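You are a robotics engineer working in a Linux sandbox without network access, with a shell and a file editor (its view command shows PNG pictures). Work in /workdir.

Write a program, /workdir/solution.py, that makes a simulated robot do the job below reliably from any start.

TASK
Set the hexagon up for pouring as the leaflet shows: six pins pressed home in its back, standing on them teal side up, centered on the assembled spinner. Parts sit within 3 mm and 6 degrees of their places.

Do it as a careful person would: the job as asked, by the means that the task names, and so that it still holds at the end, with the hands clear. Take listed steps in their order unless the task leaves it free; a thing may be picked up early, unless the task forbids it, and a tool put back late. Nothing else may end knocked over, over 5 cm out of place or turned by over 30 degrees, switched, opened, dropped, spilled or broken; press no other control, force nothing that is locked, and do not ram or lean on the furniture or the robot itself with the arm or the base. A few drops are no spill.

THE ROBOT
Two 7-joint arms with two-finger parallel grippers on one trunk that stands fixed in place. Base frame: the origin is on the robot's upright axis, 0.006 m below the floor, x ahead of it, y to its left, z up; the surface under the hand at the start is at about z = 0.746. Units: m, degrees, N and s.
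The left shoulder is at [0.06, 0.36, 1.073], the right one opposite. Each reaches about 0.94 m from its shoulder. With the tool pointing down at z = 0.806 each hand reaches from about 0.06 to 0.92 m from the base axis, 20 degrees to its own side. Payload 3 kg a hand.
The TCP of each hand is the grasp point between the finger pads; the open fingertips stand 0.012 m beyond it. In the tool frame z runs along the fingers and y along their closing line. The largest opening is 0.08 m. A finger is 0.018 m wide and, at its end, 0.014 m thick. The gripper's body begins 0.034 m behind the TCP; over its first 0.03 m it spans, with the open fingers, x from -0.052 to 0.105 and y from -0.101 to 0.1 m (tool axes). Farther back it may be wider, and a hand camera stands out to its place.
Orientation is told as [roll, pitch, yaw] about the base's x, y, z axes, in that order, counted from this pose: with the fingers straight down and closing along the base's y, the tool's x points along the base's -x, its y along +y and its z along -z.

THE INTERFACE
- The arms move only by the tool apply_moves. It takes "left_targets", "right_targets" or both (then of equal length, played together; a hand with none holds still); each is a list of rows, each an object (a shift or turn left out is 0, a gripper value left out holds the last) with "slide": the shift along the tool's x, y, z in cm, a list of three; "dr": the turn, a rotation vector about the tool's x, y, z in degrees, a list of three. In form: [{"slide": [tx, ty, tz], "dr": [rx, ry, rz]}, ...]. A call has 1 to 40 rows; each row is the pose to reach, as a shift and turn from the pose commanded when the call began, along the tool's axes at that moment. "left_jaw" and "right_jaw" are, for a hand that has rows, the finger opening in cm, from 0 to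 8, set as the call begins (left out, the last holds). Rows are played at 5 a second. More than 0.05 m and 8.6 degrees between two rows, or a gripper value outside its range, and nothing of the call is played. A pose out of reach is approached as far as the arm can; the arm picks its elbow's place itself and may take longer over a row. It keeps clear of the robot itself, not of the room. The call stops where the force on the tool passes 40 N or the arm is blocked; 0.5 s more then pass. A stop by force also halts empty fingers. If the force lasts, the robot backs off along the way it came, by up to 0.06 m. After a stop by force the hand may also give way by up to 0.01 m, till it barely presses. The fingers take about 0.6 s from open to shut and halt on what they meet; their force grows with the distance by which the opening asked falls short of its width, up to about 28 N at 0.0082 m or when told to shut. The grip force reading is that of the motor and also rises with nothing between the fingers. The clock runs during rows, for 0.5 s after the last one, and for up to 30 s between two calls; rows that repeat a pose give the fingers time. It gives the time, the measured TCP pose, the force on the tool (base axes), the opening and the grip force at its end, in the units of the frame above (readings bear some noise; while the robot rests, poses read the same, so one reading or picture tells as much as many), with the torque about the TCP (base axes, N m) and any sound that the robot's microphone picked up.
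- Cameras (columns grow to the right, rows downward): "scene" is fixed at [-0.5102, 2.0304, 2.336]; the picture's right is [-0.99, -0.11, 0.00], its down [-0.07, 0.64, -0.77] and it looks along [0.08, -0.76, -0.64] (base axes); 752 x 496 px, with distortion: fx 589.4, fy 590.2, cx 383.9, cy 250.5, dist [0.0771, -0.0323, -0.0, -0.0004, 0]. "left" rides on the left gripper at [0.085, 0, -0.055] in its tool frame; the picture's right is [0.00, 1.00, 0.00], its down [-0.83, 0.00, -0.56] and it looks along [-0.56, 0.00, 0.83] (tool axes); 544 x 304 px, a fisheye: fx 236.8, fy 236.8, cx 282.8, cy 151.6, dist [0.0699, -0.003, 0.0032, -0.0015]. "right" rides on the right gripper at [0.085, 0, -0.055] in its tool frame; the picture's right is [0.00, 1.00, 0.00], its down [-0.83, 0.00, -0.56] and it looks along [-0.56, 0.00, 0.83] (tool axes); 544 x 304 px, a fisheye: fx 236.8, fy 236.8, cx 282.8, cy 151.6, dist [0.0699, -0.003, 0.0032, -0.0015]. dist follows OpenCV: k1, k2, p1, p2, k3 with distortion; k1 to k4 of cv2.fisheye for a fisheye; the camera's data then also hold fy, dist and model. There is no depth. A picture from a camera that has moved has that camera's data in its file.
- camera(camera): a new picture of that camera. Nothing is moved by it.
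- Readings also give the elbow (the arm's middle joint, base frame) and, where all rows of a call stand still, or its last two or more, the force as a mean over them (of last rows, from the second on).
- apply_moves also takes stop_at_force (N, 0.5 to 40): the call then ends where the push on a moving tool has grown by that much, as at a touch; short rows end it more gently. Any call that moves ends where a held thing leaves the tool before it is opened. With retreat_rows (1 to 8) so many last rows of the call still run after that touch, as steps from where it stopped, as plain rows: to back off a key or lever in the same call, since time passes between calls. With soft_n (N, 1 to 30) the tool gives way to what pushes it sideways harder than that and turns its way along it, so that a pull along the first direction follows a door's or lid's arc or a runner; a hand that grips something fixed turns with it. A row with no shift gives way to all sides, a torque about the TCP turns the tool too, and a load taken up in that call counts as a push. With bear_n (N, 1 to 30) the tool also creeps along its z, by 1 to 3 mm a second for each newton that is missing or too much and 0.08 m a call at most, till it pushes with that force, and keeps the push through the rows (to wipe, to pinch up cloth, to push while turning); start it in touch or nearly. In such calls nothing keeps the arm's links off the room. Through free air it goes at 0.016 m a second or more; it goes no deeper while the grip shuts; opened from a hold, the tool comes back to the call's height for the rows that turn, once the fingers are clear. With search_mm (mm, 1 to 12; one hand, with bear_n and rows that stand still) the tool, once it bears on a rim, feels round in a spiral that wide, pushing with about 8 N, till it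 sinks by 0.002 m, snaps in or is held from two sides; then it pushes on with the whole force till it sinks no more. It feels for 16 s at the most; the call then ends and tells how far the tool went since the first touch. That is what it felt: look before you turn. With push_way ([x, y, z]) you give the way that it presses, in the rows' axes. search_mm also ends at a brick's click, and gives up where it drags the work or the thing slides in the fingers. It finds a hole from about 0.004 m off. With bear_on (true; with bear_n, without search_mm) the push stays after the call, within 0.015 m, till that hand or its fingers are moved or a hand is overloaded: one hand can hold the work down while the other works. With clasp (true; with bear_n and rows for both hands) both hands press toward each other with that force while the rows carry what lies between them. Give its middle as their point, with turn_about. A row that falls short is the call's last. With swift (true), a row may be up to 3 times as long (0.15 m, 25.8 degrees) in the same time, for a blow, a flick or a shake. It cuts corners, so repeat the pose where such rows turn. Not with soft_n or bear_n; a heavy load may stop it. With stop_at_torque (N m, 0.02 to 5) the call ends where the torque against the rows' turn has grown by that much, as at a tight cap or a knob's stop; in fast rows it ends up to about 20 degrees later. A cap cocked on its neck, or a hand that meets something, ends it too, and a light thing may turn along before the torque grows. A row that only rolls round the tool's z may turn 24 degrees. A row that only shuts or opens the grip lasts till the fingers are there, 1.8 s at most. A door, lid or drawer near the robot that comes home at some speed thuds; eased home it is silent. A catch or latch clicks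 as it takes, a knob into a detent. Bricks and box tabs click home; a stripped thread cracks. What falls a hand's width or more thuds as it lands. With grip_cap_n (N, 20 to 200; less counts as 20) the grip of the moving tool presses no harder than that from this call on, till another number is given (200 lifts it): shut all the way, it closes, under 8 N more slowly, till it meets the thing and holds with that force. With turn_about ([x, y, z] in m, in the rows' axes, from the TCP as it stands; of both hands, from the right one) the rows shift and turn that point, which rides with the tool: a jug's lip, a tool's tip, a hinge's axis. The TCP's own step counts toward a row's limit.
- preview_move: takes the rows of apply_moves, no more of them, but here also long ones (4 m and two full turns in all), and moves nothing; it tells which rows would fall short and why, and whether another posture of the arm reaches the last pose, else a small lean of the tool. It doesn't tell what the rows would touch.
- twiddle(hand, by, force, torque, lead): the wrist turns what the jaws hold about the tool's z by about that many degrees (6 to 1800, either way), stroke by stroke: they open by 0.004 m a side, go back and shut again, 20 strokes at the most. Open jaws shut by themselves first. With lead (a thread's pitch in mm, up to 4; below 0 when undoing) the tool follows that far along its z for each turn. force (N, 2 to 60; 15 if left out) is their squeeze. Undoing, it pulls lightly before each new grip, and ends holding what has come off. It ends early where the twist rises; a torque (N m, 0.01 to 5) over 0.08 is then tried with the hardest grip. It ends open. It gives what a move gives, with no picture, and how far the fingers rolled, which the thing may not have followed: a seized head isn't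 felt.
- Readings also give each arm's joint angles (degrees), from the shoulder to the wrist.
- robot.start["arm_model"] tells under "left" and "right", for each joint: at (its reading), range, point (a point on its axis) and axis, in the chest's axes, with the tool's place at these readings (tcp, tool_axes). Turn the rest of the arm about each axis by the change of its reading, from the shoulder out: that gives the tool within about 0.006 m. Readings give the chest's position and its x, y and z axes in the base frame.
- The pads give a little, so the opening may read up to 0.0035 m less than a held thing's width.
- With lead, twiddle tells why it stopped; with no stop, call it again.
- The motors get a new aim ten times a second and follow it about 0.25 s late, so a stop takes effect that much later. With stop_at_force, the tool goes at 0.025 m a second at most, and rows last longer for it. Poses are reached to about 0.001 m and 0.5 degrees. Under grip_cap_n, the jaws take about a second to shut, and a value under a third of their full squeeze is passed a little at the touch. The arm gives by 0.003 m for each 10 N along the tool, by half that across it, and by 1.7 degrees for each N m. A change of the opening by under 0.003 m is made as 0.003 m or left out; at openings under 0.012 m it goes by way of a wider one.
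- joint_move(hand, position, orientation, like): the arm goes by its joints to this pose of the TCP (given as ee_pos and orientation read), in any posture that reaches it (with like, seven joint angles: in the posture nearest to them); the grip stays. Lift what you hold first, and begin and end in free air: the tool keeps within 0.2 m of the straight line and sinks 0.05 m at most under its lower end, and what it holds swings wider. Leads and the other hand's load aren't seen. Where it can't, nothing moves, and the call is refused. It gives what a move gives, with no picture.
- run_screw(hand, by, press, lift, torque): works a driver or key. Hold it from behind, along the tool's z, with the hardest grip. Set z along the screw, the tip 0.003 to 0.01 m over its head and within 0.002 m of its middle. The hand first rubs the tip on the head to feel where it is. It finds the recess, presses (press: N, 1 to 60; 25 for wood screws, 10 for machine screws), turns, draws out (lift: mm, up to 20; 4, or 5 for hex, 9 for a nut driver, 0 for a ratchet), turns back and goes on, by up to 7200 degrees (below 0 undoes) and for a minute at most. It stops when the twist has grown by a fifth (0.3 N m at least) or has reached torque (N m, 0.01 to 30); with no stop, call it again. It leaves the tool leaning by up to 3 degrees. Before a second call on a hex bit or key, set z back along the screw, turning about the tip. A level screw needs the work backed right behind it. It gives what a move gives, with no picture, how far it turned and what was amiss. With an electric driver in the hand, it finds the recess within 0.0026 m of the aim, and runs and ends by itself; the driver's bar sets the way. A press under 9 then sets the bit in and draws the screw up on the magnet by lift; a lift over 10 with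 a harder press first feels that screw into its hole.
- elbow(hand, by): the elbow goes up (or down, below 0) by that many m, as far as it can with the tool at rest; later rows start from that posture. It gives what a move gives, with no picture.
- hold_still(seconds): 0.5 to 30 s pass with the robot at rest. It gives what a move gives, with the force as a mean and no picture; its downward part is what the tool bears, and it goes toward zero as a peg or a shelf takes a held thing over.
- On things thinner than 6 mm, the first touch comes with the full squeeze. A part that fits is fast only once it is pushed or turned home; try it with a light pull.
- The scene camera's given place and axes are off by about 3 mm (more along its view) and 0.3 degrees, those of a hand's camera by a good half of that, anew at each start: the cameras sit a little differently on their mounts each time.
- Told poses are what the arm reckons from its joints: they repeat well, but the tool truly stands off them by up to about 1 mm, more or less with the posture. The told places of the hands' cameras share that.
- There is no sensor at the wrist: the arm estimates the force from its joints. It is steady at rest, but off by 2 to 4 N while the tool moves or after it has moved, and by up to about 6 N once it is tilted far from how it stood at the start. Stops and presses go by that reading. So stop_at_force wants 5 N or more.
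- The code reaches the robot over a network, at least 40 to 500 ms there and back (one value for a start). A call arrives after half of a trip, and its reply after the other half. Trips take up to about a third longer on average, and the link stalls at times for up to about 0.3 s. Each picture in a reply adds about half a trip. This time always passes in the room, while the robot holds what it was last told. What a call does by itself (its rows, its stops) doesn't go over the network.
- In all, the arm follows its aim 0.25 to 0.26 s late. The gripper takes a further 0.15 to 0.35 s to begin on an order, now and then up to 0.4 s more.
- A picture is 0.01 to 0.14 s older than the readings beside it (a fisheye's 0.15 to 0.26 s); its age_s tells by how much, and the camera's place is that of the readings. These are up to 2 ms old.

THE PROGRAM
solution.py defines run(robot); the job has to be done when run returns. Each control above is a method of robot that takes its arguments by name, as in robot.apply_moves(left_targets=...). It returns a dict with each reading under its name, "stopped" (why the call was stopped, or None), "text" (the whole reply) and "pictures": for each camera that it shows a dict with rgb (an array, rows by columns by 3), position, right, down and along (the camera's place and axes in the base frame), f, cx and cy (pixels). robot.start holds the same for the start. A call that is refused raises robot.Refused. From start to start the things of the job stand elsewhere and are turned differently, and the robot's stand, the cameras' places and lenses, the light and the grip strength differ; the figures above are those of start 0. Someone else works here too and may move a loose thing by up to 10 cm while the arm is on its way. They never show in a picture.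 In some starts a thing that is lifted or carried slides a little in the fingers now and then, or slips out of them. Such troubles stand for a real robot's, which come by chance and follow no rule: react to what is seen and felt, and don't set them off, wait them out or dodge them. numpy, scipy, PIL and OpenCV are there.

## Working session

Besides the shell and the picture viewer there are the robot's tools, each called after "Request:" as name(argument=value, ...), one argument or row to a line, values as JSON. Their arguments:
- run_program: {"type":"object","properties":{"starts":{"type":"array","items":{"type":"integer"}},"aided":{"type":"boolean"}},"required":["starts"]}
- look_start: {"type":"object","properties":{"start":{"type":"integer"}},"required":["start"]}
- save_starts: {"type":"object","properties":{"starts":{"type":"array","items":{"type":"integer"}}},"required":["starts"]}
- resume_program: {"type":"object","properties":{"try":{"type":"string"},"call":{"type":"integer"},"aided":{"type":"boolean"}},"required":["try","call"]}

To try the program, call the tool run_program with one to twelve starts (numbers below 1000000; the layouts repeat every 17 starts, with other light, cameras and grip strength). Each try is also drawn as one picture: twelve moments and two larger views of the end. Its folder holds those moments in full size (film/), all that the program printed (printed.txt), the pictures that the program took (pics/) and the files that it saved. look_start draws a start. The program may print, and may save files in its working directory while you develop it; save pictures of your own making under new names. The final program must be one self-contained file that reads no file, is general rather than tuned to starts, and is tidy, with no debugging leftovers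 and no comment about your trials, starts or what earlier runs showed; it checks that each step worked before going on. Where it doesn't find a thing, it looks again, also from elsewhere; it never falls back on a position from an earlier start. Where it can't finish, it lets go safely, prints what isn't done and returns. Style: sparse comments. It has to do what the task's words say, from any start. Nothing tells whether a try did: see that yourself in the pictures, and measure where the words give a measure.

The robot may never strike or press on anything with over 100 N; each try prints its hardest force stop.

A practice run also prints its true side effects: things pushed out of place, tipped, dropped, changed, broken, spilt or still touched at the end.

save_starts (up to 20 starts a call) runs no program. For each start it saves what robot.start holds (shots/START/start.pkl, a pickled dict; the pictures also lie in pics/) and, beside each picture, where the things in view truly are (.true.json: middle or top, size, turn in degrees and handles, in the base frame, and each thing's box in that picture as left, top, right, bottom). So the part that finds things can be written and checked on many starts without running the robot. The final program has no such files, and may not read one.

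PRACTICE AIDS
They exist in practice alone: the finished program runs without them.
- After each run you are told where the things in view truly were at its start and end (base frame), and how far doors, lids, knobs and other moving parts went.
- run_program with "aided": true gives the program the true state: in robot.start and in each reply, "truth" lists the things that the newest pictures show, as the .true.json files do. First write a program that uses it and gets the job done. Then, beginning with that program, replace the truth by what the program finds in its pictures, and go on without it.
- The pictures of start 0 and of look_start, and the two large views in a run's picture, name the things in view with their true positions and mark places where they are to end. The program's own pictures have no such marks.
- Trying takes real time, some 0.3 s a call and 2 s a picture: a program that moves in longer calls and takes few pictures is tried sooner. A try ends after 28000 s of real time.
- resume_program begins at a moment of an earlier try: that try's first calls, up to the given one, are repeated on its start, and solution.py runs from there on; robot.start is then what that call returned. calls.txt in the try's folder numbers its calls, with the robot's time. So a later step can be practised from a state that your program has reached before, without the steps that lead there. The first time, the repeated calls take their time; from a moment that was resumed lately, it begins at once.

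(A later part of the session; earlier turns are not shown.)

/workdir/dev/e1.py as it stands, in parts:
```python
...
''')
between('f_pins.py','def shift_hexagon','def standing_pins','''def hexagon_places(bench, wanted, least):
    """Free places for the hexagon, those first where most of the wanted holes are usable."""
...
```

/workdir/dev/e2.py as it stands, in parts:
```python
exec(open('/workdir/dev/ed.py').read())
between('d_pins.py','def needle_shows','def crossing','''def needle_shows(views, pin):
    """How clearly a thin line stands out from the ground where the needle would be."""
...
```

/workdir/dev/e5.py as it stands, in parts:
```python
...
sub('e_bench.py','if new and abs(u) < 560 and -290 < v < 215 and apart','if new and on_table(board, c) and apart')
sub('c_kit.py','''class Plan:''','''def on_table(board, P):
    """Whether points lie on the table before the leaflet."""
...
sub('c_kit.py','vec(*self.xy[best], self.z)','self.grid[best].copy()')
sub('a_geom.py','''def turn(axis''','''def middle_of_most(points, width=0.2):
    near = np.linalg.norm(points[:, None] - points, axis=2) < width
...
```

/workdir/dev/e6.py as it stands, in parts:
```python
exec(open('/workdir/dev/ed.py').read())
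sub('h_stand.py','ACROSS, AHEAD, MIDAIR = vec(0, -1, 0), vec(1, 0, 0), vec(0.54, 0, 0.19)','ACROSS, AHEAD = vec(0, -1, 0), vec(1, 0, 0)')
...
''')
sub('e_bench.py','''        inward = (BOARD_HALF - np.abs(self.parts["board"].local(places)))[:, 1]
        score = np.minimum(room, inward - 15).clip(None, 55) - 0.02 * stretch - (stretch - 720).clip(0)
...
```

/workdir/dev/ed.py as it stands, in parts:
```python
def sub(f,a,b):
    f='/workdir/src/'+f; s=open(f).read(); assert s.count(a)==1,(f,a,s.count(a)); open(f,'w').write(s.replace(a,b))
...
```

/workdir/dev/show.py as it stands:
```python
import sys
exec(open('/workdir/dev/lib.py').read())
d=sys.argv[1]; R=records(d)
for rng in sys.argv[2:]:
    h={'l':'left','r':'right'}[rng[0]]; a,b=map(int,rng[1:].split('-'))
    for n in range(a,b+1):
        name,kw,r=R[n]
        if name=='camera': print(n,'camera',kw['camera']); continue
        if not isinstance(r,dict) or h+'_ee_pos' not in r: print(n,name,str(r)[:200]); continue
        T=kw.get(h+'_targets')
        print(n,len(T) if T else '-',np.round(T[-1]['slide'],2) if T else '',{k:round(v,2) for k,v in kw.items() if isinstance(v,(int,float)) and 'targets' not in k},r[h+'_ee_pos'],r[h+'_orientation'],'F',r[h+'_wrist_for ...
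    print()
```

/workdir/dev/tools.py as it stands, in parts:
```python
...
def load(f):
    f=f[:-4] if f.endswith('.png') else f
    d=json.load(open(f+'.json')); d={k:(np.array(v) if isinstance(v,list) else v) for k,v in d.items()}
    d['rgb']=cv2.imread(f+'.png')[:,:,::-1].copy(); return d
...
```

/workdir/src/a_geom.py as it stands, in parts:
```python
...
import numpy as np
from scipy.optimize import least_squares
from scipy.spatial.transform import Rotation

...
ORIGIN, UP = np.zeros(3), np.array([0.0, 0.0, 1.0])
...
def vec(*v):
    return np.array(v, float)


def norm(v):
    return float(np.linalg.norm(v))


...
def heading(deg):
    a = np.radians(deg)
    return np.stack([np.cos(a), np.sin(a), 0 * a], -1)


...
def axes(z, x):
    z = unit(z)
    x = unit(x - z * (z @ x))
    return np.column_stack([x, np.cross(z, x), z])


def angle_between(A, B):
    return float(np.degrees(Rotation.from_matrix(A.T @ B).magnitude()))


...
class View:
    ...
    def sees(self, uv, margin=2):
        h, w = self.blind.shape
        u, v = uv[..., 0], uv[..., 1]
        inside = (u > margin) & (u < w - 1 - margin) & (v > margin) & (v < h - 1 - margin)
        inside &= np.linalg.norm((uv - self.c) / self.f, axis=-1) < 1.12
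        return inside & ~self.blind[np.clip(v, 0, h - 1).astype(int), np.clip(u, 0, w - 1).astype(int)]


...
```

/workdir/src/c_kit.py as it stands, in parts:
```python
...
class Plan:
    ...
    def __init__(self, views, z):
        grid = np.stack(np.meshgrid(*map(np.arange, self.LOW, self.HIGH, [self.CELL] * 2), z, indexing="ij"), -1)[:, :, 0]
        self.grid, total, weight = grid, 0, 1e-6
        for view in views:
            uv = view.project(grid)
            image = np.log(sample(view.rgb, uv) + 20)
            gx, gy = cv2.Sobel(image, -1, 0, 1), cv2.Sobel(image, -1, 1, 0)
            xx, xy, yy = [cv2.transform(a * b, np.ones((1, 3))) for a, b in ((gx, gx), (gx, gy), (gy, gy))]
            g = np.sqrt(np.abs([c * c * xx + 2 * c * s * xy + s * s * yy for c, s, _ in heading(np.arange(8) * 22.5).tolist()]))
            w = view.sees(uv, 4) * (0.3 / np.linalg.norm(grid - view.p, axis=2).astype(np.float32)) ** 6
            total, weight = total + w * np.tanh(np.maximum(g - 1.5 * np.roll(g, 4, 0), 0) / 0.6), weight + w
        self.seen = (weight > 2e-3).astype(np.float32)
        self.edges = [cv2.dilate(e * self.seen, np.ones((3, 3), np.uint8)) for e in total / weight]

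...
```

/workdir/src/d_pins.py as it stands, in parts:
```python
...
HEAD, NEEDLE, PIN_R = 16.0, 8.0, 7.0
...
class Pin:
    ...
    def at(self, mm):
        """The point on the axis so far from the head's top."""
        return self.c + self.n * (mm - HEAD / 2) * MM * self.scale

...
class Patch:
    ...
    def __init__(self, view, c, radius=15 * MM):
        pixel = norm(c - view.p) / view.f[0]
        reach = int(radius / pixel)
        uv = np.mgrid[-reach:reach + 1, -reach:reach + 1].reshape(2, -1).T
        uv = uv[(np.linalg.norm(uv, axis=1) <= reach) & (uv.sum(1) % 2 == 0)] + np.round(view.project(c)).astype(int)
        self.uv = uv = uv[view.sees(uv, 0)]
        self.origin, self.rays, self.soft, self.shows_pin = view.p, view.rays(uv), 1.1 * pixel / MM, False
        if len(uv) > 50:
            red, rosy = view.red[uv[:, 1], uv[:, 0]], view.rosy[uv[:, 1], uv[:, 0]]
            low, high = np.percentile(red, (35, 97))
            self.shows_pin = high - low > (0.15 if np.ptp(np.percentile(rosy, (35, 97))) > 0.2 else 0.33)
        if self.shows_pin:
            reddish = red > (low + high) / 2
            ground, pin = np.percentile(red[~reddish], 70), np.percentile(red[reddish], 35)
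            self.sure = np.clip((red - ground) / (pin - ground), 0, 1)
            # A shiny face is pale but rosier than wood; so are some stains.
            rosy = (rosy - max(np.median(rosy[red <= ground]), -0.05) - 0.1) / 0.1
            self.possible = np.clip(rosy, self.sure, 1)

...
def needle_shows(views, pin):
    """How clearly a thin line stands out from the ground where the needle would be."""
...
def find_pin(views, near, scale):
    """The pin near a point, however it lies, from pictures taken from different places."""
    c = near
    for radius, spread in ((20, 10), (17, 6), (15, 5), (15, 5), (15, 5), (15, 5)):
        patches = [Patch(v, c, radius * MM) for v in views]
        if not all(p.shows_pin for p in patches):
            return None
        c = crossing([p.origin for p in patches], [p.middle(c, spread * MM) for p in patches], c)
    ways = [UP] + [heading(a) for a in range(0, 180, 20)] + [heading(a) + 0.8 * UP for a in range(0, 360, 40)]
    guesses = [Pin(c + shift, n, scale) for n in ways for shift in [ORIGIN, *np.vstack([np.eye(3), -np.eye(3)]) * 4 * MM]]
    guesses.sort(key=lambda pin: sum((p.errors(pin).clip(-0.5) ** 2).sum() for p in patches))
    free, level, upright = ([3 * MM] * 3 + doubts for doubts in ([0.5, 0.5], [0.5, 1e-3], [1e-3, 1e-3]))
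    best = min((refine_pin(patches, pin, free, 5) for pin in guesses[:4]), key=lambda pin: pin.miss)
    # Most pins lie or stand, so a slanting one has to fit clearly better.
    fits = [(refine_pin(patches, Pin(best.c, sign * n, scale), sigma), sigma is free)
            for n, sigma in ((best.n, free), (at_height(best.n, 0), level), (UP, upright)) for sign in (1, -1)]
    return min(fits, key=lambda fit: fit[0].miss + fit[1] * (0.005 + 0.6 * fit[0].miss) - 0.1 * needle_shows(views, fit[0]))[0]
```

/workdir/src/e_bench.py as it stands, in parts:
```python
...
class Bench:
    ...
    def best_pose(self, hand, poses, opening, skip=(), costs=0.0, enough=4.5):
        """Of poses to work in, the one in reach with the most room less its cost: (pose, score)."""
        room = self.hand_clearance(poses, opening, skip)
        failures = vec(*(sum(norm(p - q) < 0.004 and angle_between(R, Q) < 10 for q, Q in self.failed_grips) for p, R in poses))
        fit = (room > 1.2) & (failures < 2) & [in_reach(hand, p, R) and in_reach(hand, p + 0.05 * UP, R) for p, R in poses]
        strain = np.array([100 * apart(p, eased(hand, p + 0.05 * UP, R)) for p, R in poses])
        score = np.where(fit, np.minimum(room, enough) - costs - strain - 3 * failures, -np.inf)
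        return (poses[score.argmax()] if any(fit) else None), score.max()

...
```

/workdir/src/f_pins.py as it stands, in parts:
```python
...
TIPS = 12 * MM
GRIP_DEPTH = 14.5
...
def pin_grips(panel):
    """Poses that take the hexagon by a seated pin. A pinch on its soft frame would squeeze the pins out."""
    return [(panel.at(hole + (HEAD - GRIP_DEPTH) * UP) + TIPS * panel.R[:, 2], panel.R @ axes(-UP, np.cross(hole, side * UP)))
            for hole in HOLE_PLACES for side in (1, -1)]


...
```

```bash
cd /workdir && python3 dev/show.py runs/049_start411 r340-344 | cut -c1-700; echo; python3 dev/show.py runs/049_start415 r321-325 | cut -c1-700; grep -l "passed its limit at" runs/04*/log.txt | wc -l; grep -h "passed its limit at" runs/04[3-9]*/log.txt | cut -c1-130
```

```text
340 camera left
341 -  {} [0.4001, -0.56, 1.0501] [0.0, -0.3, 0.1] F [1.3, 1.4, 1.5] op 0.0795 0.0  
342 -  {'stop_at_force': 8} [0.4002, -0.56, 1.05] [0.0, -0.2, 0.1] F [1.6, 2.5, 0.6] op 0.0795 0.1 stopped in row 6 (left hand): the force on the tool passed its limit at 40 N (the readings 
343 -  {'left_jaw': 0.0} [0.4001, -0.56, 1.05] [0.0, -0.2, 0.1] F [1.4, 2.6, 0.7] op 0.0795 0.0  
344 -  {} [0.4001, -0.5599, 1.05] [0.0, -0.2, 0.1] F [0.4, 2.6, 0.8] op 0.0795 0.0  


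321 2 [0.   0.   0.15] {} [0.663, -0.3233, 0.7773] [0.0, -0.3, 48.4] F [-3.6, 1.5, 16.1] op 0.0125 43.3  
322 2 [0.   0.   0.15] {} [0.6635, -0.3232, 0.7748] [0.0, -0.2, 48.4] F [-3.5, 1.9, 16.7] op 0.0125 43.7  SNAP
323 4 [-0.03 -0.07 -0.9 ] {} [0.664, -0.3247, 0.7749] [0.0, -0.1, 48.4] F [3.0, -1.5, 1.0] op 0.0125 43.9 stopped in row 2 (right hand): the force on the tool passed its limit at 40 N (the reading 
324 2 [0. 0. 0.] {} [0.6636, -0.3234, 0.7748] [0.0, -0.1, 48.4] F [2.7, -1.4, 0.7] op 0.0125 43.7  
325 4 [0. 0. 0.] {'right_jaw': 2.4} [0.6636, -0.3236, 0.7753] [0.0, -0.1, 48.4] F [-0.2, -2.2, 9.0] op 0.0245 0.0  

7
[213 407s]    stopped: stopped in row 2 (left hand): the force on the tool passed its limit at 40 N (the readings are from after t
[140 293s]    stopped: stopped in row 2 (right hand): the force on the tool passed its limit at 40 N (the readings are from after 
[201 365s]    stopped: stopped in row 6 (left hand): the force on the tool passed its limit at 40 N (the readings are from after t
[281 528s]    stopped: stopped in row 4 (right hand): the force on the tool passed its limit at 40 N (the readings are from after 
[327 625s]    stopped: stopped in row 6 (left hand): the force on the tool passed its limit at 40 N (the readings are from after t
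[342 729s]    stopped: stopped in row 6 (left hand): the force on the tool passed its limit at 40 N (the readings are from after t
[323 652s]    stopped: stopped in row 2 (right hand): the force on the tool passed its limit at 40 N (the readings are from after 
```

```bash
cd /workdir && python3 dev/show.py runs/049_start411 l340-344 | cut -c1-400; python3 - <<'EOF'
import pickle,glob
def records(d):
    f=open(d+'/rec.pkl','rb'); out=[]
    while True:
        try: out.append(pickle.load(f))
        except (EOFError,pickle.UnpicklingError): return out
R=records('/workdir/runs/049_start411')
print(R[342][2]['text'][:1500])
print(R[341][2]['left_joint angles'],R[342][2]['left_joint angles'])
for t in R[340][2]['truth']:
    if 'disc' in t['name']: print(t)
EOF
cat runs/049_start411/printed.txt | cut -c1-400
```

```text
340 camera left
341 4 [-0.68 -0.    1.88] {} [0.3394, 0.2415, 0.8039] [-0.1, 20.2, -60.0] F [-2.2, -0.2, 0.3] op 0.0459 0.1  
342 6 [ 0.  -0.   1.6] {'stop_at_force': 8} [0.3369, 0.2467, 0.7892] [-0.1, 20.2, -60.0] F [-2.8, -0.6, -0.1] op 0.0459 0.0 stopped in row 6 (left hand): the force on the tool passed its limit at 40 N (the readings 
343 5 [0. 0. 0.] {'left_jaw': 0.0} [0.3369, 0.2467, 0.7891] [0.0, 20.2, -60.0] F [-2.9, -0.4, -0.3] op 0.0263 26.6  
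344 10 [ 1.81 -0.01 -4.92] {} [0.3362, 0.2467, 0.841] [-0.1, 20.2, -60.0] F [-3.4, -1.2, -3.0] op 0.0263 26.8  

time: 729.4
left_ee_pos: [0.3369, 0.2467, 0.7892]
left_orientation: [-0.1, 20.2, -60.0]
left_wrist_force: [-2.8, -0.6, -0.1]
left_ft_torque: [0.15, -0.45, -0.04]
left_opening: 0.0459
left_gripper_force: 0.0
left_joint angles: [3.8, 8.7, 19.0, 160.5, -29.5, 31.1, -9.1]
left_elbow: [0.183, 0.325, 1.3739]
right_ee_pos: [0.4002, -0.56, 1.05]
right_orientation: [0.0, -0.2, 0.1]
right_wrist_force: [1.6, 2.5, 0.6]
right_ft_torque: [-0.02, 0.17, 0.07]
right_opening: 0.0795
right_gripper_force: 0.1
right_joint angles: [-20.0, -26.1, -10.0, 148.2, -5.1, 57.4, -26.4]
right_elbow: [-0.007, -0.3511, 1.393]
left joints allow a turn about the tool's z of: [220.0, -130.0]
chest position: [0.0001, -0.0, 1.073]
chest axes: [[1.0, 0.0, -0.0001], [0.0, 1.0, 0.0], [0.0001, 0.0, 1.0]]
head pan, tilt: [13.8, 51.6]
stops so far: 1, the hardest at 40 N
stopped in row 6 (left hand): the force on the tool passed its limit at 40 N (the readings are from after the stop); the commanded pose is now the measured one
[3.8, 5.7, 20.8, 160.5, -24.9, 33.5, -12.1] [3.8, 8.7, 19.0, 160.5, -29.5, 31.1, -9.1]
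{'name': 'small turntable disc', 'centre': [0.337, 0.246, 0.77], 'size': [0.114, 0.114, 0.041], 'yaw': -170.0, 'tilt': 0, 'foot_top_z': [0.75, 0.791]}
```

```bash
cd /workdir && python3 - <<'EOF'
exec(open('dev/ed.py').read())
sub('a_geom.py','from scipy.optimize import least_squares\n','')
sub('d_pins.py','self.uv = uv = uv[view.sees(uv, 0)]','uv = uv[view.sees(uv, 0)]')
sub('c_kit.py','''        self.grid, total, weight = grid, 0, 1e-6
''','''        self.grid, total, weight = grid, 0, 1e-6
        ways = heading(np.arange(8) * 22.5).tolist()
''')
sub('c_kit.py','for c, s, _ in heading(np.arange(8) * 22.5).tolist()]))','for c, s, _ in ways]))')
sub('d_pins.py','''    return min(fits, key=lambda fit: fit[0].miss + fit[1] * (0.005 + 0.6 * fit[0].miss) - 0.1 * needle_shows(views, fit[0]))[0]''',
'''    costs = [pin.miss + slanting * (0.005 + 0.6 * pin.miss) - 0.1 * needle_shows(views, pin) for pin, slanting in fits]
    return fits[int(np.argmin(costs))][0]''')
sub('e_bench.py','''        failures = vec(*(sum(norm(p - q) < 0.004 and angle_between(R, Q) < 10 for q, Q in self.failed_grips) for p, R in poses))
''','''        failures = np.array([sum(norm(p - q) < 0.004 and angle_between(R, Q) < 10 for q, Q in self.failed_grips)
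                             for p, R in poses])
''')
sub('f_pins.py','''    return [(panel.at(hole + (HEAD - GRIP_DEPTH) * UP) + TIPS * panel.R[:, 2], panel.R @ axes(-UP, np.cross(hole, side * UP)))
            for hole in HOLE_PLACES for side in (1, -1)]''','''    return [(panel.at(hole + (HEAD - GRIP_DEPTH) * UP) + TIPS * panel.R[:, 2],
             panel.R @ axes(-UP, np.cross(hole, side * UP))) for hole in HOLE_PLACES for side in (1, -1)]''')
EOF
python3 dev/final.py && python3 -m py_compile solution.py && python3 -c "import solution" && cp solution.py dev/final_v1.py
```

```text
2083 lines; longest 124 ; over 125: 0
```

Request:
run_program(
  starts=[1000,1001,1002,1003,1004,1005,1006,1007,1008,1009,1010,1011],
)

```text
start 1000: the program ran to its end; ended at 954 s after 478 calls; force stops 0; side effects: none; picture: runs/050_start1000/film.png
truly, at the start (base frame, m): spinner foot middle [0.684, 0.138, 0.763], turned -83.0 degrees; small turntable disc middle [0.521, 0.066, 0.763], turned -38.0 degrees; round drip platter middle [0.649, 0.431, 0.764], turned -83.0 degrees; small hexagon panel middle [0.789, -0.162, 0.751], turned 15.0 degrees; jumbo pin middle [0.726, 0.022, 0.749], turned -14.0 degrees; jumbo pin middle [0.507, -0.074, 0.747], turned -162.0 degrees; jumbo pin middle [0.555, -0.112, 0.757], turned 97.0 degrees; jumbo pin middle [0.601, -0.14, 0.749], turned -109.0 degrees; jumbo pin middle [0.55, -0.229, 0.749], turned 172.0 degrees; jumbo pin middle [0.612, -0.248, 0.749], turned -84.0 degrees; spinner kit board middle [0.646, 0.133, 0.749], turned -83.0 degrees
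truly, at the end (base frame, m): spinner foot middle [0.685, 0.138, 0.763], turned -83.0 degrees; round drip platter middle [0.685, 0.139, 0.796], turned -82.0 degrees; small hexagon panel middle [0.686, 0.139, 0.818], turned 141.0 degrees; jumbo pin middle [0.61, 0.109, 0.806], turned 2.0 degrees; jumbo pin middle [0.674, 0.058, 0.806], turned 47.0 degrees
truly, parts that move: brown carton right bottom flap turns from 90 (shut) to 0 (open) degrees: -0 at the start, -0 to -0 on the way, -0 at the end; brown carton back bottom flap turns from 90 (shut) to 0 (open) degrees: 0 at the start, 0 to 0 on the way, 0 at the end; brown carton back wall turns from 90 (shut) to 0 (open) degrees: 178 at the start, 178 to 178 on the way, 178 at the end; brown carton front bottom flap turns from 90 (shut) to 0 (open) degrees: 0 at the start, 0 to 0 on the way, 0 at the end; brown carton left bottom flap turns from 90 (shut) to 0 (open) degrees: 0 at the start, 0 to 0 on the way, 0 at the end; brown carton left wall turns from 90 (shut) to 0 (open) degrees: 2 at the start, 2 to 2 on the way, 2 at the end

start 1001: the program ran to its end; ended at 1046 s after 554 calls; force stops 0; side effects: none; picture: runs/050_start1001/film.png
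truly, at the start (base frame, m): spinner foot middle [0.575, 0.201, 0.771], turned 11.0 degrees; small turntable disc middle [0.4, 0.29, 0.772], turned -84.0 degrees; round drip platter middle [0.519, 0.45, 0.772], turned -84.0 degrees; small hexagon panel middle [0.569, -0.066, 0.759], turned 31.0 degrees; jumbo pin middle [0.314, 0.208, 0.75], turned -107.0 degrees; jumbo pin middle [0.387, 0.133, 0.758], turned 26.0 degrees; jumbo pin middle [0.406, -0.111, 0.758], turned 7.0 degrees; jumbo pin middle [0.396, -0.143, 0.758], turned 67.0 degrees; jumbo pin middle [0.414, -0.189, 0.758], turned 153.0 degrees; jumbo pin middle [0.491, -0.252, 0.758], turned 113.0 degrees; spinner kit board middle [0.514, 0.156, 0.758], turned -84.0 degrees
truly, at the end (base frame, m): spinner foot middle [0.575, 0.201, 0.771], turned 11.0 degrees; round drip platter middle [0.576, 0.201, 0.804], turned -112.0 degrees; small hexagon panel middle [0.577, 0.201, 0.826], turned 143.0 degrees; jumbo pin middle [0.502, 0.17, 0.814], turned 70.0 degrees; jumbo pin middle [0.566, 0.121, 0.814], turned 80.0 degrees; jumbo pin middle [0.641, 0.153, 0.815], turned 76.0 degrees; rumpled yellow t-shirt middle [0.628, 0.723, 0.78], its own corners (two of the hem, then the upper outer ends) [[0.62, 0.802, 0.745], [0.638, 0.731, 0.746], [0.542, 0.666, 0.745], [0.705, 0.787, 0.745]], the middle of its top edge [0.625, 0.64, 0.749], 19% lying open
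While pressing the six pins home: the right hand was stopped: stopped in row 4 (right hand): the held thing left the tool; the commanded pose is now the measured one

start 1002: the program ran to its end; ended at 993 s after 448 calls; force stops 0; side effects: none; picture: runs/050_start1002/film.png
truly, at the start (base frame, m): spinner foot middle [0.37, 0.121, 0.767], turned 108.0 degrees; small turntable disc middle [0.345, 0.302, 0.768], turned -74.0 degrees; round drip platter middle [0.437, 0.484, 0.768], turned -74.0 degrees; small hexagon panel middle [0.667, -0.035, 0.755], turned 18.0 degrees; jumbo pin middle [0.324, 0.199, 0.754], turned 104.0 degrees; jumbo pin middle [0.495, 0.099, 0.754], turned -97.0 degrees; jumbo pin middle [0.399, -0.072, 0.754], turned -156.0 degrees; jumbo pin middle [0.482, -0.083, 0.754], turned -132.0 degrees; jumbo pin middle [0.454, -0.145, 0.762], turned 106.0 degrees; jumbo pin middle [0.551, -0.189, 0.754], turned -45.0 degrees; spinner kit board middle [0.483, 0.188, 0.754], turned -74.0 degrees; spinner leaflet middle [0.843, 0.297, 0.872], turned -72.0 degrees
truly, at the end (base frame, m): spinner foot middle [0.37, 0.121, 0.767], turned 108.0 degrees; round drip platter middle [0.369, 0.12, 0.801], turned -73.0 degrees; small hexagon panel middle [0.37, 0.121, 0.824], turned 122.0 degrees; jumbo pin middle [0.413, 0.051, 0.811], turned 7.0 degrees; rumpled yellow t-shirt middle [0.518, 0.783, 0.776], its own corners (two of the hem, then the upper outer ends) [[0.499, 0.86, 0.741], [0.527, 0.793, 0.741], [0.442, 0.713, 0.741], [0.585, 0.857, 0.741]], the middle of its top edge [0.527, 0.7, 0.744], 19% lying open

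start 1003: the program ran to its end; ended at 1092 s after 490 calls; force stops 0; side effects: none; picture: runs/050_start1003/film.png
truly, at the start (base frame, m): spinner foot middle [0.563, 0.016, 0.774], turned -97.0 degrees; small turntable disc middle [0.417, 0.054, 0.775], turned 82.0 degrees; round drip platter middle [0.599, 0.313, 0.775], turned -97.0 degrees; small hexagon panel middle [0.549, -0.219, 0.762], turned -150.0 degrees; jumbo pin middle [0.337, -0.095, 0.753], turned 180.0 degrees; jumbo pin middle [0.328, -0.141, 0.753], turned -95.0 degrees; jumbo pin middle [0.376, -0.2, 0.769], turned 83.0 degrees; jumbo pin middle [0.341, -0.234, 0.761], turned 128.0 degrees; jumbo pin middle [0.383, -0.323, 0.761], turned -145.0 degrees; jumbo pin middle [0.414, -0.373, 0.761], turned -145.0 degrees; spinner kit board middle [0.524, 0.021, 0.761], turned -97.0 degrees; spinner leaflet middle [0.91, -0.017, 0.879], turned -117.0 degrees
truly, at the end (base frame, m): spinner foot middle [0.563, 0.016, 0.774], turned -97.0 degrees; round drip platter middle [0.564, 0.017, 0.808], turned -97.0 degrees; small hexagon panel middle [0.564, 0.016, 0.831], turned -114.0 degrees; jumbo pin middle [0.613, -0.051, 0.819], turned 3.0 degrees; jumbo pin middle [0.53, -0.06, 0.819], turned 24.0 degrees; jumbo pin middle [0.481, 0.007, 0.818], turned 21.0 degrees

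start 1004: the program ran to its end; ended at 984 s after 515 calls; force stops 0; side effects: none; picture: runs/050_start1004/film.png
truly, at the start (base frame, m): spinner foot middle [0.532, 0.108, 0.757], turned 16.0 degrees; small turntable disc middle [0.473, 0.274, 0.758], turned -83.0 degrees; round drip platter middle [0.591, 0.435, 0.758], turned -83.0 degrees; small hexagon panel middle [0.735, -0.141, 0.746], turned -8.0 degrees; jumbo pin middle [0.437, -0.031, 0.737], turned 158.0 degrees; jumbo pin middle [0.539, -0.065, 0.744], turned 100.0 degrees; jumbo pin middle [0.473, -0.11, 0.744], turned 143.0 degrees; jumbo pin middle [0.532, -0.136, 0.744], turned 130.0 degrees; jumbo pin middle [0.555, -0.192, 0.744], turned 87.0 degrees; jumbo pin middle [0.504, -0.257, 0.744], turned 26.0 degrees; spinner kit board middle [0.588, 0.142, 0.744], turned -83.0 degrees; spinner leaflet middle [0.965, 0.218, 0.863], turned -87.0 degrees
truly, at the end (base frame, m): spinner foot middle [0.533, 0.108, 0.757], turned 16.0 degrees; round drip platter middle [0.532, 0.107, 0.79], turned -82.0 degrees; small hexagon panel middle [0.532, 0.107, 0.812], turned 131.0 degrees; jumbo pin middle [0.506, 0.031, 0.801], turned 69.0 degrees; jumbo pin middle [0.453, 0.091, 0.8], turned 66.0 degrees; jumbo pin middle [0.585, 0.046, 0.8], turned 37.0 degrees; rumpled yellow t-shirt middle [0.698, 0.709, 0.766], its own corners (two of the hem, then the upper outer ends) [[0.69, 0.788, 0.732], [0.708, 0.718, 0.732], [0.612, 0.651, 0.731], [0.775, 0.773, 0.731]], the middle of its top edge [0.695, 0.626, 0.735], 19% lying open

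start 1005: the program ran to its end; ended at 1127 s after 505 calls; force stops 1, the hardest at 40 N; side effects: none; picture: runs/050_start1005/film.png
truly, at the start (base frame, m): spinner foot middle [0.685, 0.051, 0.777], turned -11.0 degrees; small turntable disc middle [0.543, 0.141, 0.778], turned -105.0 degrees; round drip platter middle [0.717, 0.25, 0.778], turned -105.0 degrees; small hexagon panel middle [0.633, -0.282, 0.765], turned -116.0 degrees; jumbo pin middle [0.56, -0.081, 0.764], turned 172.0 degrees; jumbo pin middle [0.436, -0.19, 0.772], turned 75.0 degrees; jumbo pin middle [0.426, -0.228, 0.772], turned 75.0 degrees; jumbo pin middle [0.416, -0.265, 0.772], turned 75.0 degrees; jumbo pin middle [0.384, -0.281, 0.764], turned 34.0 degrees; jumbo pin middle [0.42, -0.344, 0.764], turned -71.0 degrees; spinner kit board middle [0.603, -0.03, 0.764], turned -105.0 degrees
truly, at the end (base frame, m): spinner foot middle [0.686, 0.051, 0.777], turned -11.0 degrees; round drip platter middle [0.685, 0.05, 0.811], turned -106.0 degrees; small hexagon panel middle [0.685, 0.049, 0.834], turned -166.0 degrees; jumbo pin middle [0.604, 0.03, 0.822], turned 42.0 degrees; jumbo pin middle [0.662, -0.03, 0.822], turned 27.0 degrees
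While pressing the six pins home: the hexagon has moved

start 1006: the program ran to its end; ended at 944 s after 484 calls; force stops 1, the hardest at 40 N; side effects: none; picture: runs/050_start1006/film.png
truly, at the start (base frame, m): spinner foot middle [0.544, 0.206, 0.77], turned -99.0 degrees; small turntable disc middle [0.336, 0.246, 0.77], turned -170.0 degrees; round drip platter middle [0.452, 0.485, 0.771], turned -76.0 degrees; small hexagon panel middle [0.628, -0.011, 0.758], turned -44.0 degrees; jumbo pin middle [0.435, 0.129, 0.756], turned -124.0 degrees; jumbo pin middle [0.463, -0.026, 0.756], turned -44.0 degrees; jumbo pin middle [0.403, -0.076, 0.756], turned -157.0 degrees; jumbo pin middle [0.436, -0.102, 0.764], turned 104.0 degrees; jumbo pin middle [0.405, -0.129, 0.756], turned 97.0 degrees; jumbo pin middle [0.403, -0.23, 0.748], turned -166.0 degrees; spinner kit board middle [0.486, 0.189, 0.756], turned -76.0 degrees; spinner leaflet middle [0.858, 0.2, 0.875], turned -78.0 degrees
truly, at the end (base frame, m): spinner foot middle [0.544, 0.206, 0.77], turned -99.0 degrees; round drip platter middle [0.545, 0.206, 0.803], turned -137.0 degrees; small hexagon panel middle [0.546, 0.207, 0.825], turned -154.0 degrees; jumbo pin middle [0.614, 0.162, 0.814], turned 24.0 degrees; jumbo pin middle [0.54, 0.125, 0.813], turned 51.0 degrees; rumpled yellow t-shirt middle [0.528, 0.752, 0.778], its own corners (two of the hem, then the upper outer ends) [[0.51, 0.83, 0.744], [0.537, 0.762, 0.744], [0.45, 0.685, 0.743], [0.596, 0.825, 0.743]], the middle of its top edge [0.535, 0.669, 0.747], 19% lying open

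start 1007: the program ran to its end; ended at 996 s after 530 calls; force stops 0; side effects: none; picture: runs/050_start1007/film.png
truly, at the start (base frame, m): spinner foot middle [0.649, 0.106, 0.759], turned 50.0 degrees; small turntable disc middle [0.507, 0.264, 0.76], turned -79.0 degrees; round drip platter middle [0.614, 0.436, 0.76], turned -79.0 degrees; small hexagon panel middle [0.765, -0.15, 0.747], turned -54.0 degrees; jumbo pin middle [0.505, -0.019, 0.746], turned -176.0 degrees; jumbo pin middle [0.595, -0.054, 0.746], turned 130.0 degrees; jumbo pin middle [0.529, -0.119, 0.746], turned -155.0 degrees; jumbo pin middle [0.595, -0.138, 0.746], turned 166.0 degrees; jumbo pin middle [0.555, -0.175, 0.746], turned -29.0 degrees; jumbo pin middle [0.632, -0.227, 0.746], turned -93.0 degrees; spinner kit board middle [0.634, 0.138, 0.746], turned -79.0 degrees
truly, at the end (base frame, m): spinner foot middle [0.65, 0.106, 0.759], turned 50.0 degrees; round drip platter middle [0.65, 0.106, 0.793], turned -82.0 degrees; small hexagon panel middle [0.65, 0.106, 0.815], turned -43.0 degrees; jumbo pin middle [0.631, 0.026, 0.803], turned 66.0 degrees; jumbo pin middle [0.571, 0.082, 0.803], turned 109.0 degrees; rumpled yellow t-shirt middle [0.709, 0.693, 0.768], its own corners (two of the hem, then the upper outer ends) [[0.696, 0.771, 0.733], [0.718, 0.702, 0.733], [0.626, 0.631, 0.733], [0.782, 0.76, 0.733]], the middle of its top edge [0.71, 0.609, 0.736], 19% lying open
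truly, parts that move: brown carton back bottom flap turns from 90 (shut) to 0 (open) degrees: 0 at the start, 0 to 0 on the way, 0 at the end; brown carton right bottom flap turns from 90 (shut) to 0 (open) degrees: -0 at the start, -0 to -0 on the way, -0 at the end; brown carton front bottom flap turns from 90 (shut) to 0 (open) degrees: 0 at the start, 0 to 0 on the way, 0 at the end; brown carton back wall turns from 90 (shut) to 0 (open) degrees: 178 at the start, 178 to 178 on the way, 178 at the end; brown carton left bottom flap turns from 90 (shut) to 0 (open) degrees: 0 at the start, 0 to 0 on the way, 0 at the end

start 1008: the program ran to its end; ended at 852 s after 447 calls; force stops 0; side effects: none; picture: runs/050_start1008/film.png
truly, at the start (base frame, m): spinner foot middle [0.582, 0.101, 0.763], turned 99.0 degrees; small turntable disc middle [0.378, 0.204, 0.764], turned 114.0 degrees; round drip platter middle [0.511, 0.439, 0.764], turned -79.0 degrees; small hexagon panel middle [0.623, -0.153, 0.751], turned -78.0 degrees; jumbo pin middle [0.49, -0.036, 0.749], turned -77.0 degrees; jumbo pin middle [0.45, -0.083, 0.758], turned 101.0 degrees; jumbo pin middle [0.458, -0.121, 0.758], turned 101.0 degrees; jumbo pin middle [0.496, -0.129, 0.749], turned 159.0 degrees; jumbo pin middle [0.502, -0.245, 0.749], turned -14.0 degrees; jumbo pin middle [0.451, -0.285, 0.749], turned 131.0 degrees; spinner kit board middle [0.531, 0.136, 0.749], turned -79.0 degrees; spinner leaflet middle [0.892, 0.246, 0.868], turned -63.0 degrees; rumpled yellow t-shirt middle [0.594, 0.709, 0.771], its own corners (two of the hem, then the upper outer ends) [[0.579, 0.787, 0.736], [0.603, 0.718, 0.737], [0.513, 0.645, 0.736], [0.665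, 0.779, 0.736]], the middle of its top edge [0.597, 0.626, 0.74], 19% lying open
truly, at the end (base frame, m): spinner foot middle [0.582, 0.101, 0.763], turned 99.0 degrees; round drip platter middle [0.582, 0.102, 0.797], turned -112.0 degrees; small hexagon panel middle [0.583, 0.102, 0.82], turned -166.0 degrees; jumbo pin middle [0.56, 0.022, 0.808], turned 27.0 degrees; jumbo pin middle [0.502, 0.082, 0.807], turned 36.0 degrees; jumbo pin middle [0.641, 0.042, 0.807], turned 64.0 degrees; rumpled yellow t-shirt middle [0.594, 0.709, 0.771], its own corners (two of the hem, then the upper outer ends) [[0.579, 0.787, 0.736], [0.603, 0.718, 0.737], [0.513, 0.645, 0.736], [0.665, 0.779, 0.736]], the middle of its top edge [0.597, 0.626, 0.74], 19% lying open

start 1009: the program ran to its end; ended at 850 s after 441 calls; force stops 1, the hardest at 40 N; side effects: none; picture: runs/050_start1009/film.png
truly, at the start (base frame, m): spinner foot middle [0.675, -0.02, 0.765], turned 105.0 degrees; small turntable disc middle [0.483, 0.092, 0.766], turned 152.0 degrees; round drip platter middle [0.593, 0.372, 0.766], turned -78.0 degrees; small hexagon panel middle [0.771, -0.225, 0.753], turned 39.0 degrees; jumbo pin middle [0.494, -0.034, 0.751], turned 73.0 degrees; jumbo pin middle [0.581, -0.123, 0.751], turned 65.0 degrees; jumbo pin middle [0.567, -0.171, 0.751], turned 84.0 degrees; jumbo pin middle [0.554, -0.234, 0.76], turned 102.0 degrees; jumbo pin middle [0.563, -0.273, 0.76], turned 102.0 degrees; jumbo pin middle [0.624, -0.298, 0.751], turned 146.0 degrees; spinner kit board middle [0.617, 0.065, 0.751], turned -78.0 degrees; spinner leaflet middle [0.941, 0.173, 0.869], turned -78.0 degrees
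truly, at the end (base frame, m): spinner foot middle [0.675, -0.019, 0.765], turned 105.0 degrees; round drip platter middle [0.675, -0.02, 0.8], turned -82.0 degrees; small hexagon panel middle [0.675, -0.02, 0.823], turned 68.0 degrees; jumbo pin middle [0.644, -0.099, 0.81], turned 74.0 degrees; jumbo pin middle [0.592, -0.032, 0.81], turned 36.0 degrees; rumpled yellow t-shirt middle [0.683, 0.653, 0.773], its own corners (two of the hem, then the upper outer ends) [[0.668, 0.731, 0.738], [0.693, 0.662, 0.738], [0.602, 0.588, 0.738], [0.754, 0.723, 0.738]], the middle of its top edge [0.687, 0.569, 0.742], 19% lying open

start 1010: the program ran to its end; ended at 993 s after 498 calls; force stops 0; side effects: none; picture: runs/050_start1010/film.png
truly, at the start (base frame, m): spinner foot middle [0.618, 0.035, 0.767], turned -85.0 degrees; small turntable disc middle [0.441, 0.067, 0.768], turned -74.0 degrees; round drip platter middle [0.593, 0.343, 0.768], turned -85.0 degrees; small hexagon panel middle [0.678, -0.236, 0.755], turned -90.0 degrees; jumbo pin middle [0.463, 0.197, 0.753], turned 64.0 degrees; jumbo pin middle [0.439, -0.178, 0.753], turned 57.0 degrees; jumbo pin middle [0.441, -0.224, 0.753], turned 167.0 degrees; jumbo pin middle [0.519, -0.245, 0.753], turned -77.0 degrees; jumbo pin middle [0.48, -0.3, 0.762], turned 95.0 degrees; jumbo pin middle [0.599, -0.371, 0.753], turned 128.0 degrees; spinner kit board middle [0.578, 0.032, 0.753], turned -85.0 degrees; spinner leaflet middle [0.893, 0.066, 0.871], turned -84.0 degrees
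truly, at the end (base frame, m): spinner foot middle [0.618, 0.035, 0.767], turned -85.0 degrees; round drip platter middle [0.619, 0.036, 0.802], turned -82.0 degrees; small hexagon panel middle [0.62, 0.035, 0.826], turned -110.0 degrees; jumbo pin middle [0.59, -0.045, 0.813], turned 129.0 degrees; jumbo pin middle [0.535, 0.02, 0.813], turned 87.0 degrees; jumbo pin middle [0.675, -0.03, 0.812], turned 125.0 degrees; rumpled yellow t-shirt middle [0.711, 0.595, 0.774], its own corners (two of the hem, then the upper outer ends) [[0.705, 0.674, 0.74], [0.721, 0.603, 0.74], [0.623, 0.54, 0.739], [0.79, 0.656, 0.739]], the middle of its top edge [0.705, 0.511, 0.743], 19% lying open

start 1011: the program ran to its end; ended at 1158 s after 520 calls; force stops 0; side effects: none; picture: runs/050_start1011/film.png
truly, at the start (base frame, m): spinner foot middle [0.526, -0.118, 0.759], turned 129.0 degrees; small turntable disc middle [0.503, 0.055, 0.76], turned -100.0 degrees; round drip platter middle [0.668, 0.178, 0.76], turned -100.0 degrees; small hexagon panel middle [0.616, -0.409, 0.747], turned -157.0 degrees; jumbo pin middle [0.429, -0.019, 0.746], turned 167.0 degrees; jumbo pin middle [0.472, -0.29, 0.746], turned -60.0 degrees; jumbo pin middle [0.439, -0.328, 0.746], turned -160.0 degrees; jumbo pin middle [0.391, -0.351, 0.746], turned 158.0 degrees; jumbo pin middle [0.368, -0.406, 0.746], turned -54.0 degrees; jumbo pin middle [0.419, -0.484, 0.746], turned -109.0 degrees; spinner kit board middle [0.577, -0.111, 0.746], turned -100.0 degrees; rumpled yellow t-shirt middle [0.848, 0.4, 0.767], its own corners (two of the hem, then the upper outer ends) [[0.862, 0.478, 0.733], [0.86, 0.405, 0.733], [0.749, 0.369, 0.732], [0.939,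 0.439, 0.732]], the middle of its top edge [0.821, 0.321, 0.736], 19% lying open
truly, at the end (base frame, m): spinner foot middle [0.526, -0.118, 0.759], turned 129.0 degrees; small turntable disc middle [0.527, -0.118, 0.783], turned -101.0 degrees; round drip platter middle [0.527, -0.118, 0.793], turned -98.0 degrees; small hexagon panel middle [0.527, -0.119, 0.816], turned -126.0 degrees; jumbo pin middle [0.61, -0.127, 0.804], turned 49.0 degrees; jumbo pin middle [0.478, -0.186, 0.804], turned 19.0 degrees; jumbo pin middle [0.493, -0.042, 0.804], turned 35.0 degrees; jumbo pin middle [0.444, -0.11, 0.804], turned 69.0 degrees; jumbo pin middle [0.561, -0.195, 0.804], turned 6.0 degrees
```

View /workdir/runs/050_start1001/film.png

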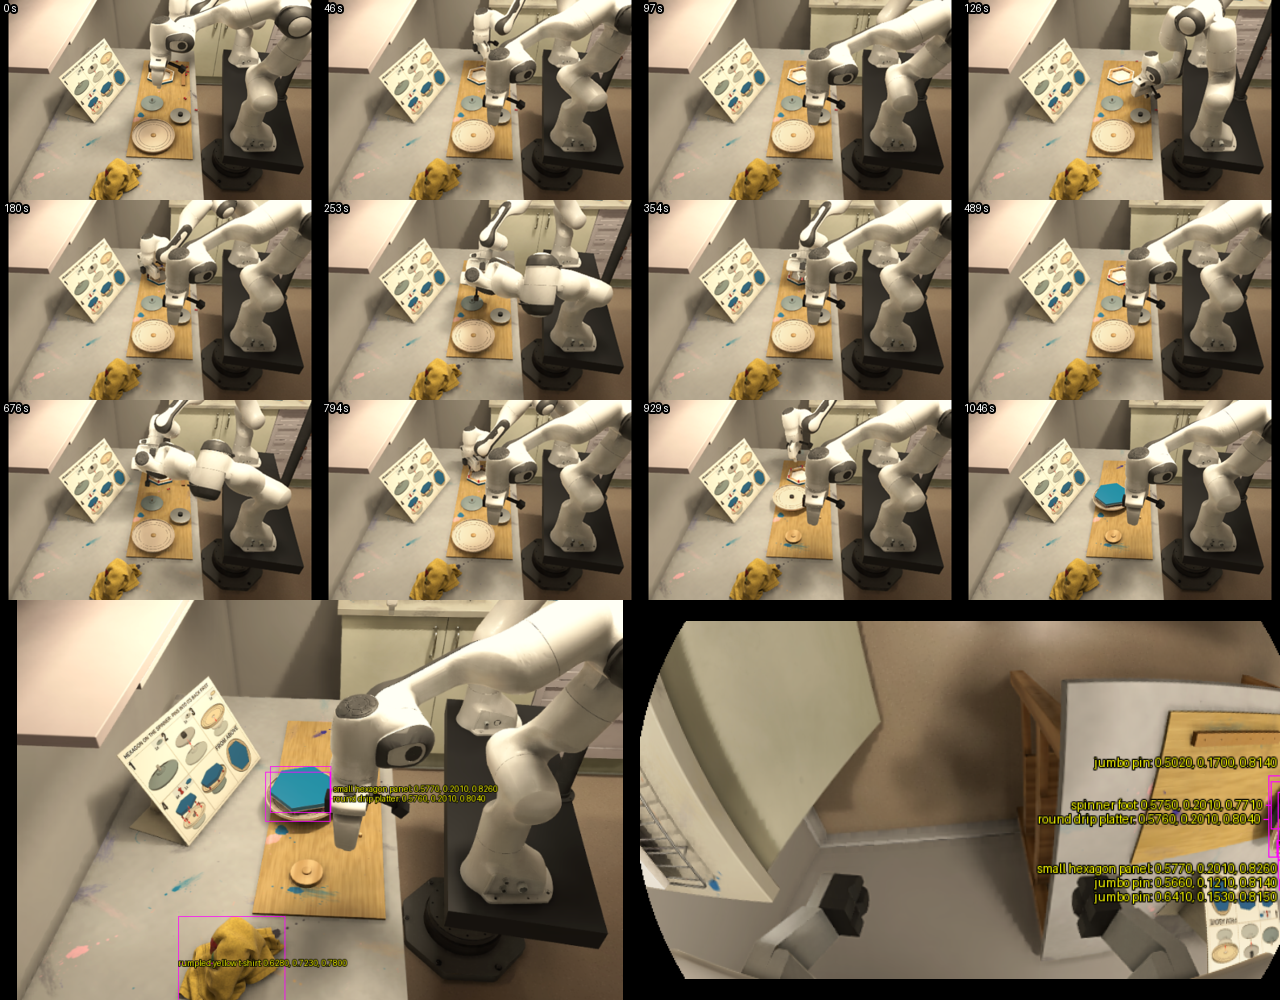

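```bash
cd /workdir && ls runs/050_start1006 runs/050_start1006/film; for s in 1005 1006 1009; do echo == $s; grep -n -B3 -A2 "passed its limit\|40 N" runs/050_start$s/calls.txt | cut -c1-260; done; head -5 runs/050_start1006/calls.txt | cut -c1-300; ls runs/050_start1006/pics | tail -5
```

```text
runs/050_start1006:
calls.txt
film
film.png
pics
printed.txt
solution.py

runs/050_start1006/film:
00_0s.png
01_47s.png
02_75s.png
03_120s.png
04_174s.png
05_222s.png
06_310s.png
07_387s.png
08_537s.png
09_742s.png
10_823s.png
11_944s.png
== 1005
== 1006
== 1009
1 1.3 s apply_moves
2 2.1 s apply_moves
3 4.7 s apply_moves
4 4.9 s camera
5 5.1 s camera
523_left.png
531_left.json
531_left.png
533_left.json
533_left.png
```

```bash
cd /workdir && cat > dev/y10.py <<'EOF'
import pickle,glob,sys,numpy as np
def records(d):
    f=open(d+'/rec.pkl','rb'); out=[]
    while True:
        try: out.append(pickle.load(f))
        except (EOFError,pickle.UnpicklingError): return out
first=True
for d in sorted(sum((glob.glob(g) for g in sys.argv[1:]),[])):
    try:
        if 'passed its limit at' not in open(d+'/log.txt').read(): continue
    except FileNotFoundError: continue
    R=records(d)
    if first:
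        first=False
        m=R[0][2]['arm_model']['left']; print({k:(v if k!='joints' else [j['range'] for j in v]) for k,v in m.items()} if isinstance(m,dict) else m)
    last=None
    for n,(name,kw,r) in enumerate(R):
        if not(isinstance(r,dict) and 'left_ee_pos' in r): continue
        if r.get('stopped') and 'passed its limit at' in r['stopped']:
            h='left' if '(left' in r['stopped'] else 'right'
            T=kw.get(h+'_targets')
            print(d[5:],n,h,r['stopped'][11:17],r['stopped'][68:80],'rows',T and len(T),T and np.round(T[-1]['slide'],2),T and np.round(T[-1]['dr'],1),{k:v for k,v in kw.items() if 'targets' not in k})
            for q in (last,r): print('     ',q[h+'_ee_pos'],q[h+'_orientation'],q[h+'_joint angles'],q[h+'_wrist_force'],q[h+'_opening'])
        last=r
EOF
python3 dev/y10.py 'runs/04*' 'runs/039*'
```

```text
{'at': [13.23, -0.96, 5.91, 120.56, 0.1, 60.31, 19.06], 'range': [[-164.0, 164.0], [-99.0, 99.0], [-164.0, 164.0], [6.0, 174.0], [-164.0, 164.0], [-33.0, 179.0], [-209.0, 119.0]], 'point': [[0.06, 0.36, 0.0], [0.06, 0.36, 0.0], [0.0548, 0.3612, 0.316], [0.1328, 0.3342, 0.3173], [0.4868, 0.2116, 0.1994], [0.4868, 0.2116, 0.1994], [0.5701, 0.1828, 0.0925]], 'axis': [[0.0, 0.0, -1.0], [0.2288, 0.9735, 0.0], [0.0163, -0.0038, -0.9999], [0.3277, 0.9448, 0.0017], [-0.8217, 0.2842, 0.494], [0.327, 0.945, 0.0003], [-0.0015, 0.0002, 1.0]], 'slides': [False, False, False, False, False, False, False], 'tcp': [0.5703, 0.1828, -0.0075], 'tool_axes': [[-1.0, 0.0004, -0.0015], [0.0004, 1.0, -0.0002], [0.0015, -0.0002, -1.0]]}
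039_start53 56 right row 13 it at 56 N ( rows 13 [-0.03 -0.01  5.09] [ 0. -0.  0.] {'stop_at_force': 6}
      [0.5397, -0.2652, 0.8269] [0.2, 0.0, 79.0] [-14.8, 18.6, 23.7, 138.8, -17.2, 25.3, -55.5] [-0.8, 1.0, -0.7] 0.0109
      [0.5395, -0.2651, 0.7833] [0.2, 0.0, 79.0] [-11.0, 25.4, 18.6, 137.2, -23.0, 20.2, -51.3] [0.5, 1.1, 4.1] 0.0109
039_start62 265 right row 2  t at 40 N (t rows 2 [0.   0.   0.15] [0. 0. 0.] {}
      [0.621, -0.3519, 0.7785] [0.0, -0.1, 45.7] [24.7, 34.5, -21.8, 122.2, 26.9, 27.9, -63.4] [-2.6, 1.4, 12.5] 0.0123
      [0.6205, -0.3523, 0.7774] [0.0, 0.0, 45.6] [24.7, 34.5, -21.8, 122.3, 26.9, 27.8, -63.3] [1.7, 0.9, -0.1] 0.0123
043_start338 213 left row 2   at 40 N (th rows 5 [0. 0. 0.] [0. 0. 0.] {'left_jaw': 0.0}
      [0.3183, 0.2081, 0.7563] [0.0, 0.0, -5.5] [31.7, 16.5, -7.6, 168.5, -23.6, -5.3, 42.6] [-1.5, -2.8, 1.8] 0.0183
      [0.3179, 0.2083, 0.7563] [0.0, 0.0, -5.5] [31.8, 16.5, -7.6, 168.6, -23.6, -5.4, 42.5] [-0.9, -2.7, 2.6] 0.012
043_start351 140 right row 2  t at 40 N (t rows 2 [-0.    0.    0.15] [-0. -0. -0.] {}
      [0.6054, -0.1881, 0.779] [-0.2, 0.0, 62.7] [43.4, 36.2, -24.1, 119.8, 29.0, 29.5, -64.9] [-2.6, -2.8, 16.2] 0.0121
      [0.6052, -0.1873, 0.7777] [-0.1, 0.0, 62.8] [43.3, 36.3, -23.9, 119.7, 29.0, 29.6, -64.9] [1.9, -0.8, 2.6] 0.0122
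046_start149 201 left row 6   at 40 N (th rows 6 [0.  0.  1.6] [0. 0. 0.] {'stop_at_force': 8}
      [0.4402, 0.0982, 0.77] [0.1, -0.1, -64.2] [11.1, 25.4, 18.4, 141.4, -29.1, 16.3, -8.3] [-0.5, 0.2, 0.4] 0.0123
      [0.4404, 0.0983, 0.7538] [0.1, 0.0, -64.2] [13.2, 28.1, 15.8, 140.3, -31.1, 14.5, -6.7] [0.3, 1.2, 1.6] 0.0123
047_start405 281 right row 4  t at 40 N (t rows 4 [0. 0. 0.] [0. 0. 0.] {'right_jaw': 2.4}
      [0.6465, -0.1572, 0.7709] [0.0, 0.0, 63.8] [44.6, 43.6, -25.7, 108.2, 31.2, 35.3, -64.6] [0.8, 2.5, 2.7] 0.0122
      [0.6455, -0.1568, 0.7706] [0.0, 0.0, 63.8] [44.7, 43.5, -25.7, 108.3, 31.2, 35.2, -64.6] [1.5, 3.2, 0.7] 0.0241
047_start407 327 left row 6   at 40 N (th rows 6 [0.  0.  1.6] [-0. -0.  0.] {'stop_at_force': 8}
      [0.3492, 0.2997, 0.8009] [0.2, 19.9, -39.5] [0.3, 5.4, 12.8, 161.6, -18.9, 32.5, -8.7] [-0.2, -0.4, 0.7] 0.0459
      [0.3452, 0.3031, 0.787] [0.1, 19.9, -39.5] [0.2, 8.2, 11.6, 161.7, -22.1, 29.9, -6.5] [1.5, 0.3, 1.0] 0.0459
049_start411 342 left row 6   at 40 N (th rows 6 [ 0.  -0.   1.6] [ 0. -0. -0.] {'stop_at_force': 8}
      [0.3394, 0.2415, 0.8039] [-0.1, 20.2, -60.0] [3.8, 5.7, 20.8, 160.5, -24.9, 33.5, -12.1] [-2.2, -0.2, 0.3] 0.0459
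      [0.3369, 0.2467, 0.7892] [-0.1, 20.2, -60.0] [3.8, 8.7, 19.0, 160.5, -29.5, 31.1, -9.1] [-2.8, -0.6, -0.1] 0.0459
049_start415 323 right row 2  t at 40 N (t rows 4 [-0.03 -0.07 -0.9 ] [0. 0. 0.] {}
      [0.6635, -0.3232, 0.7748] [0.0, -0.2, 48.4] [30.4, 41.3, -26.4, 112.1, 32.1, 33.7, -65.9] [-3.5, 1.9, 16.7] 0.0125
      [0.664, -0.3247, 0.7749] [0.0, -0.1, 48.4] [30.3, 41.4, -26.4, 112.0, 31.9, 33.8, -65.8] [3.0, -1.5, 1.0] 0.0125
```

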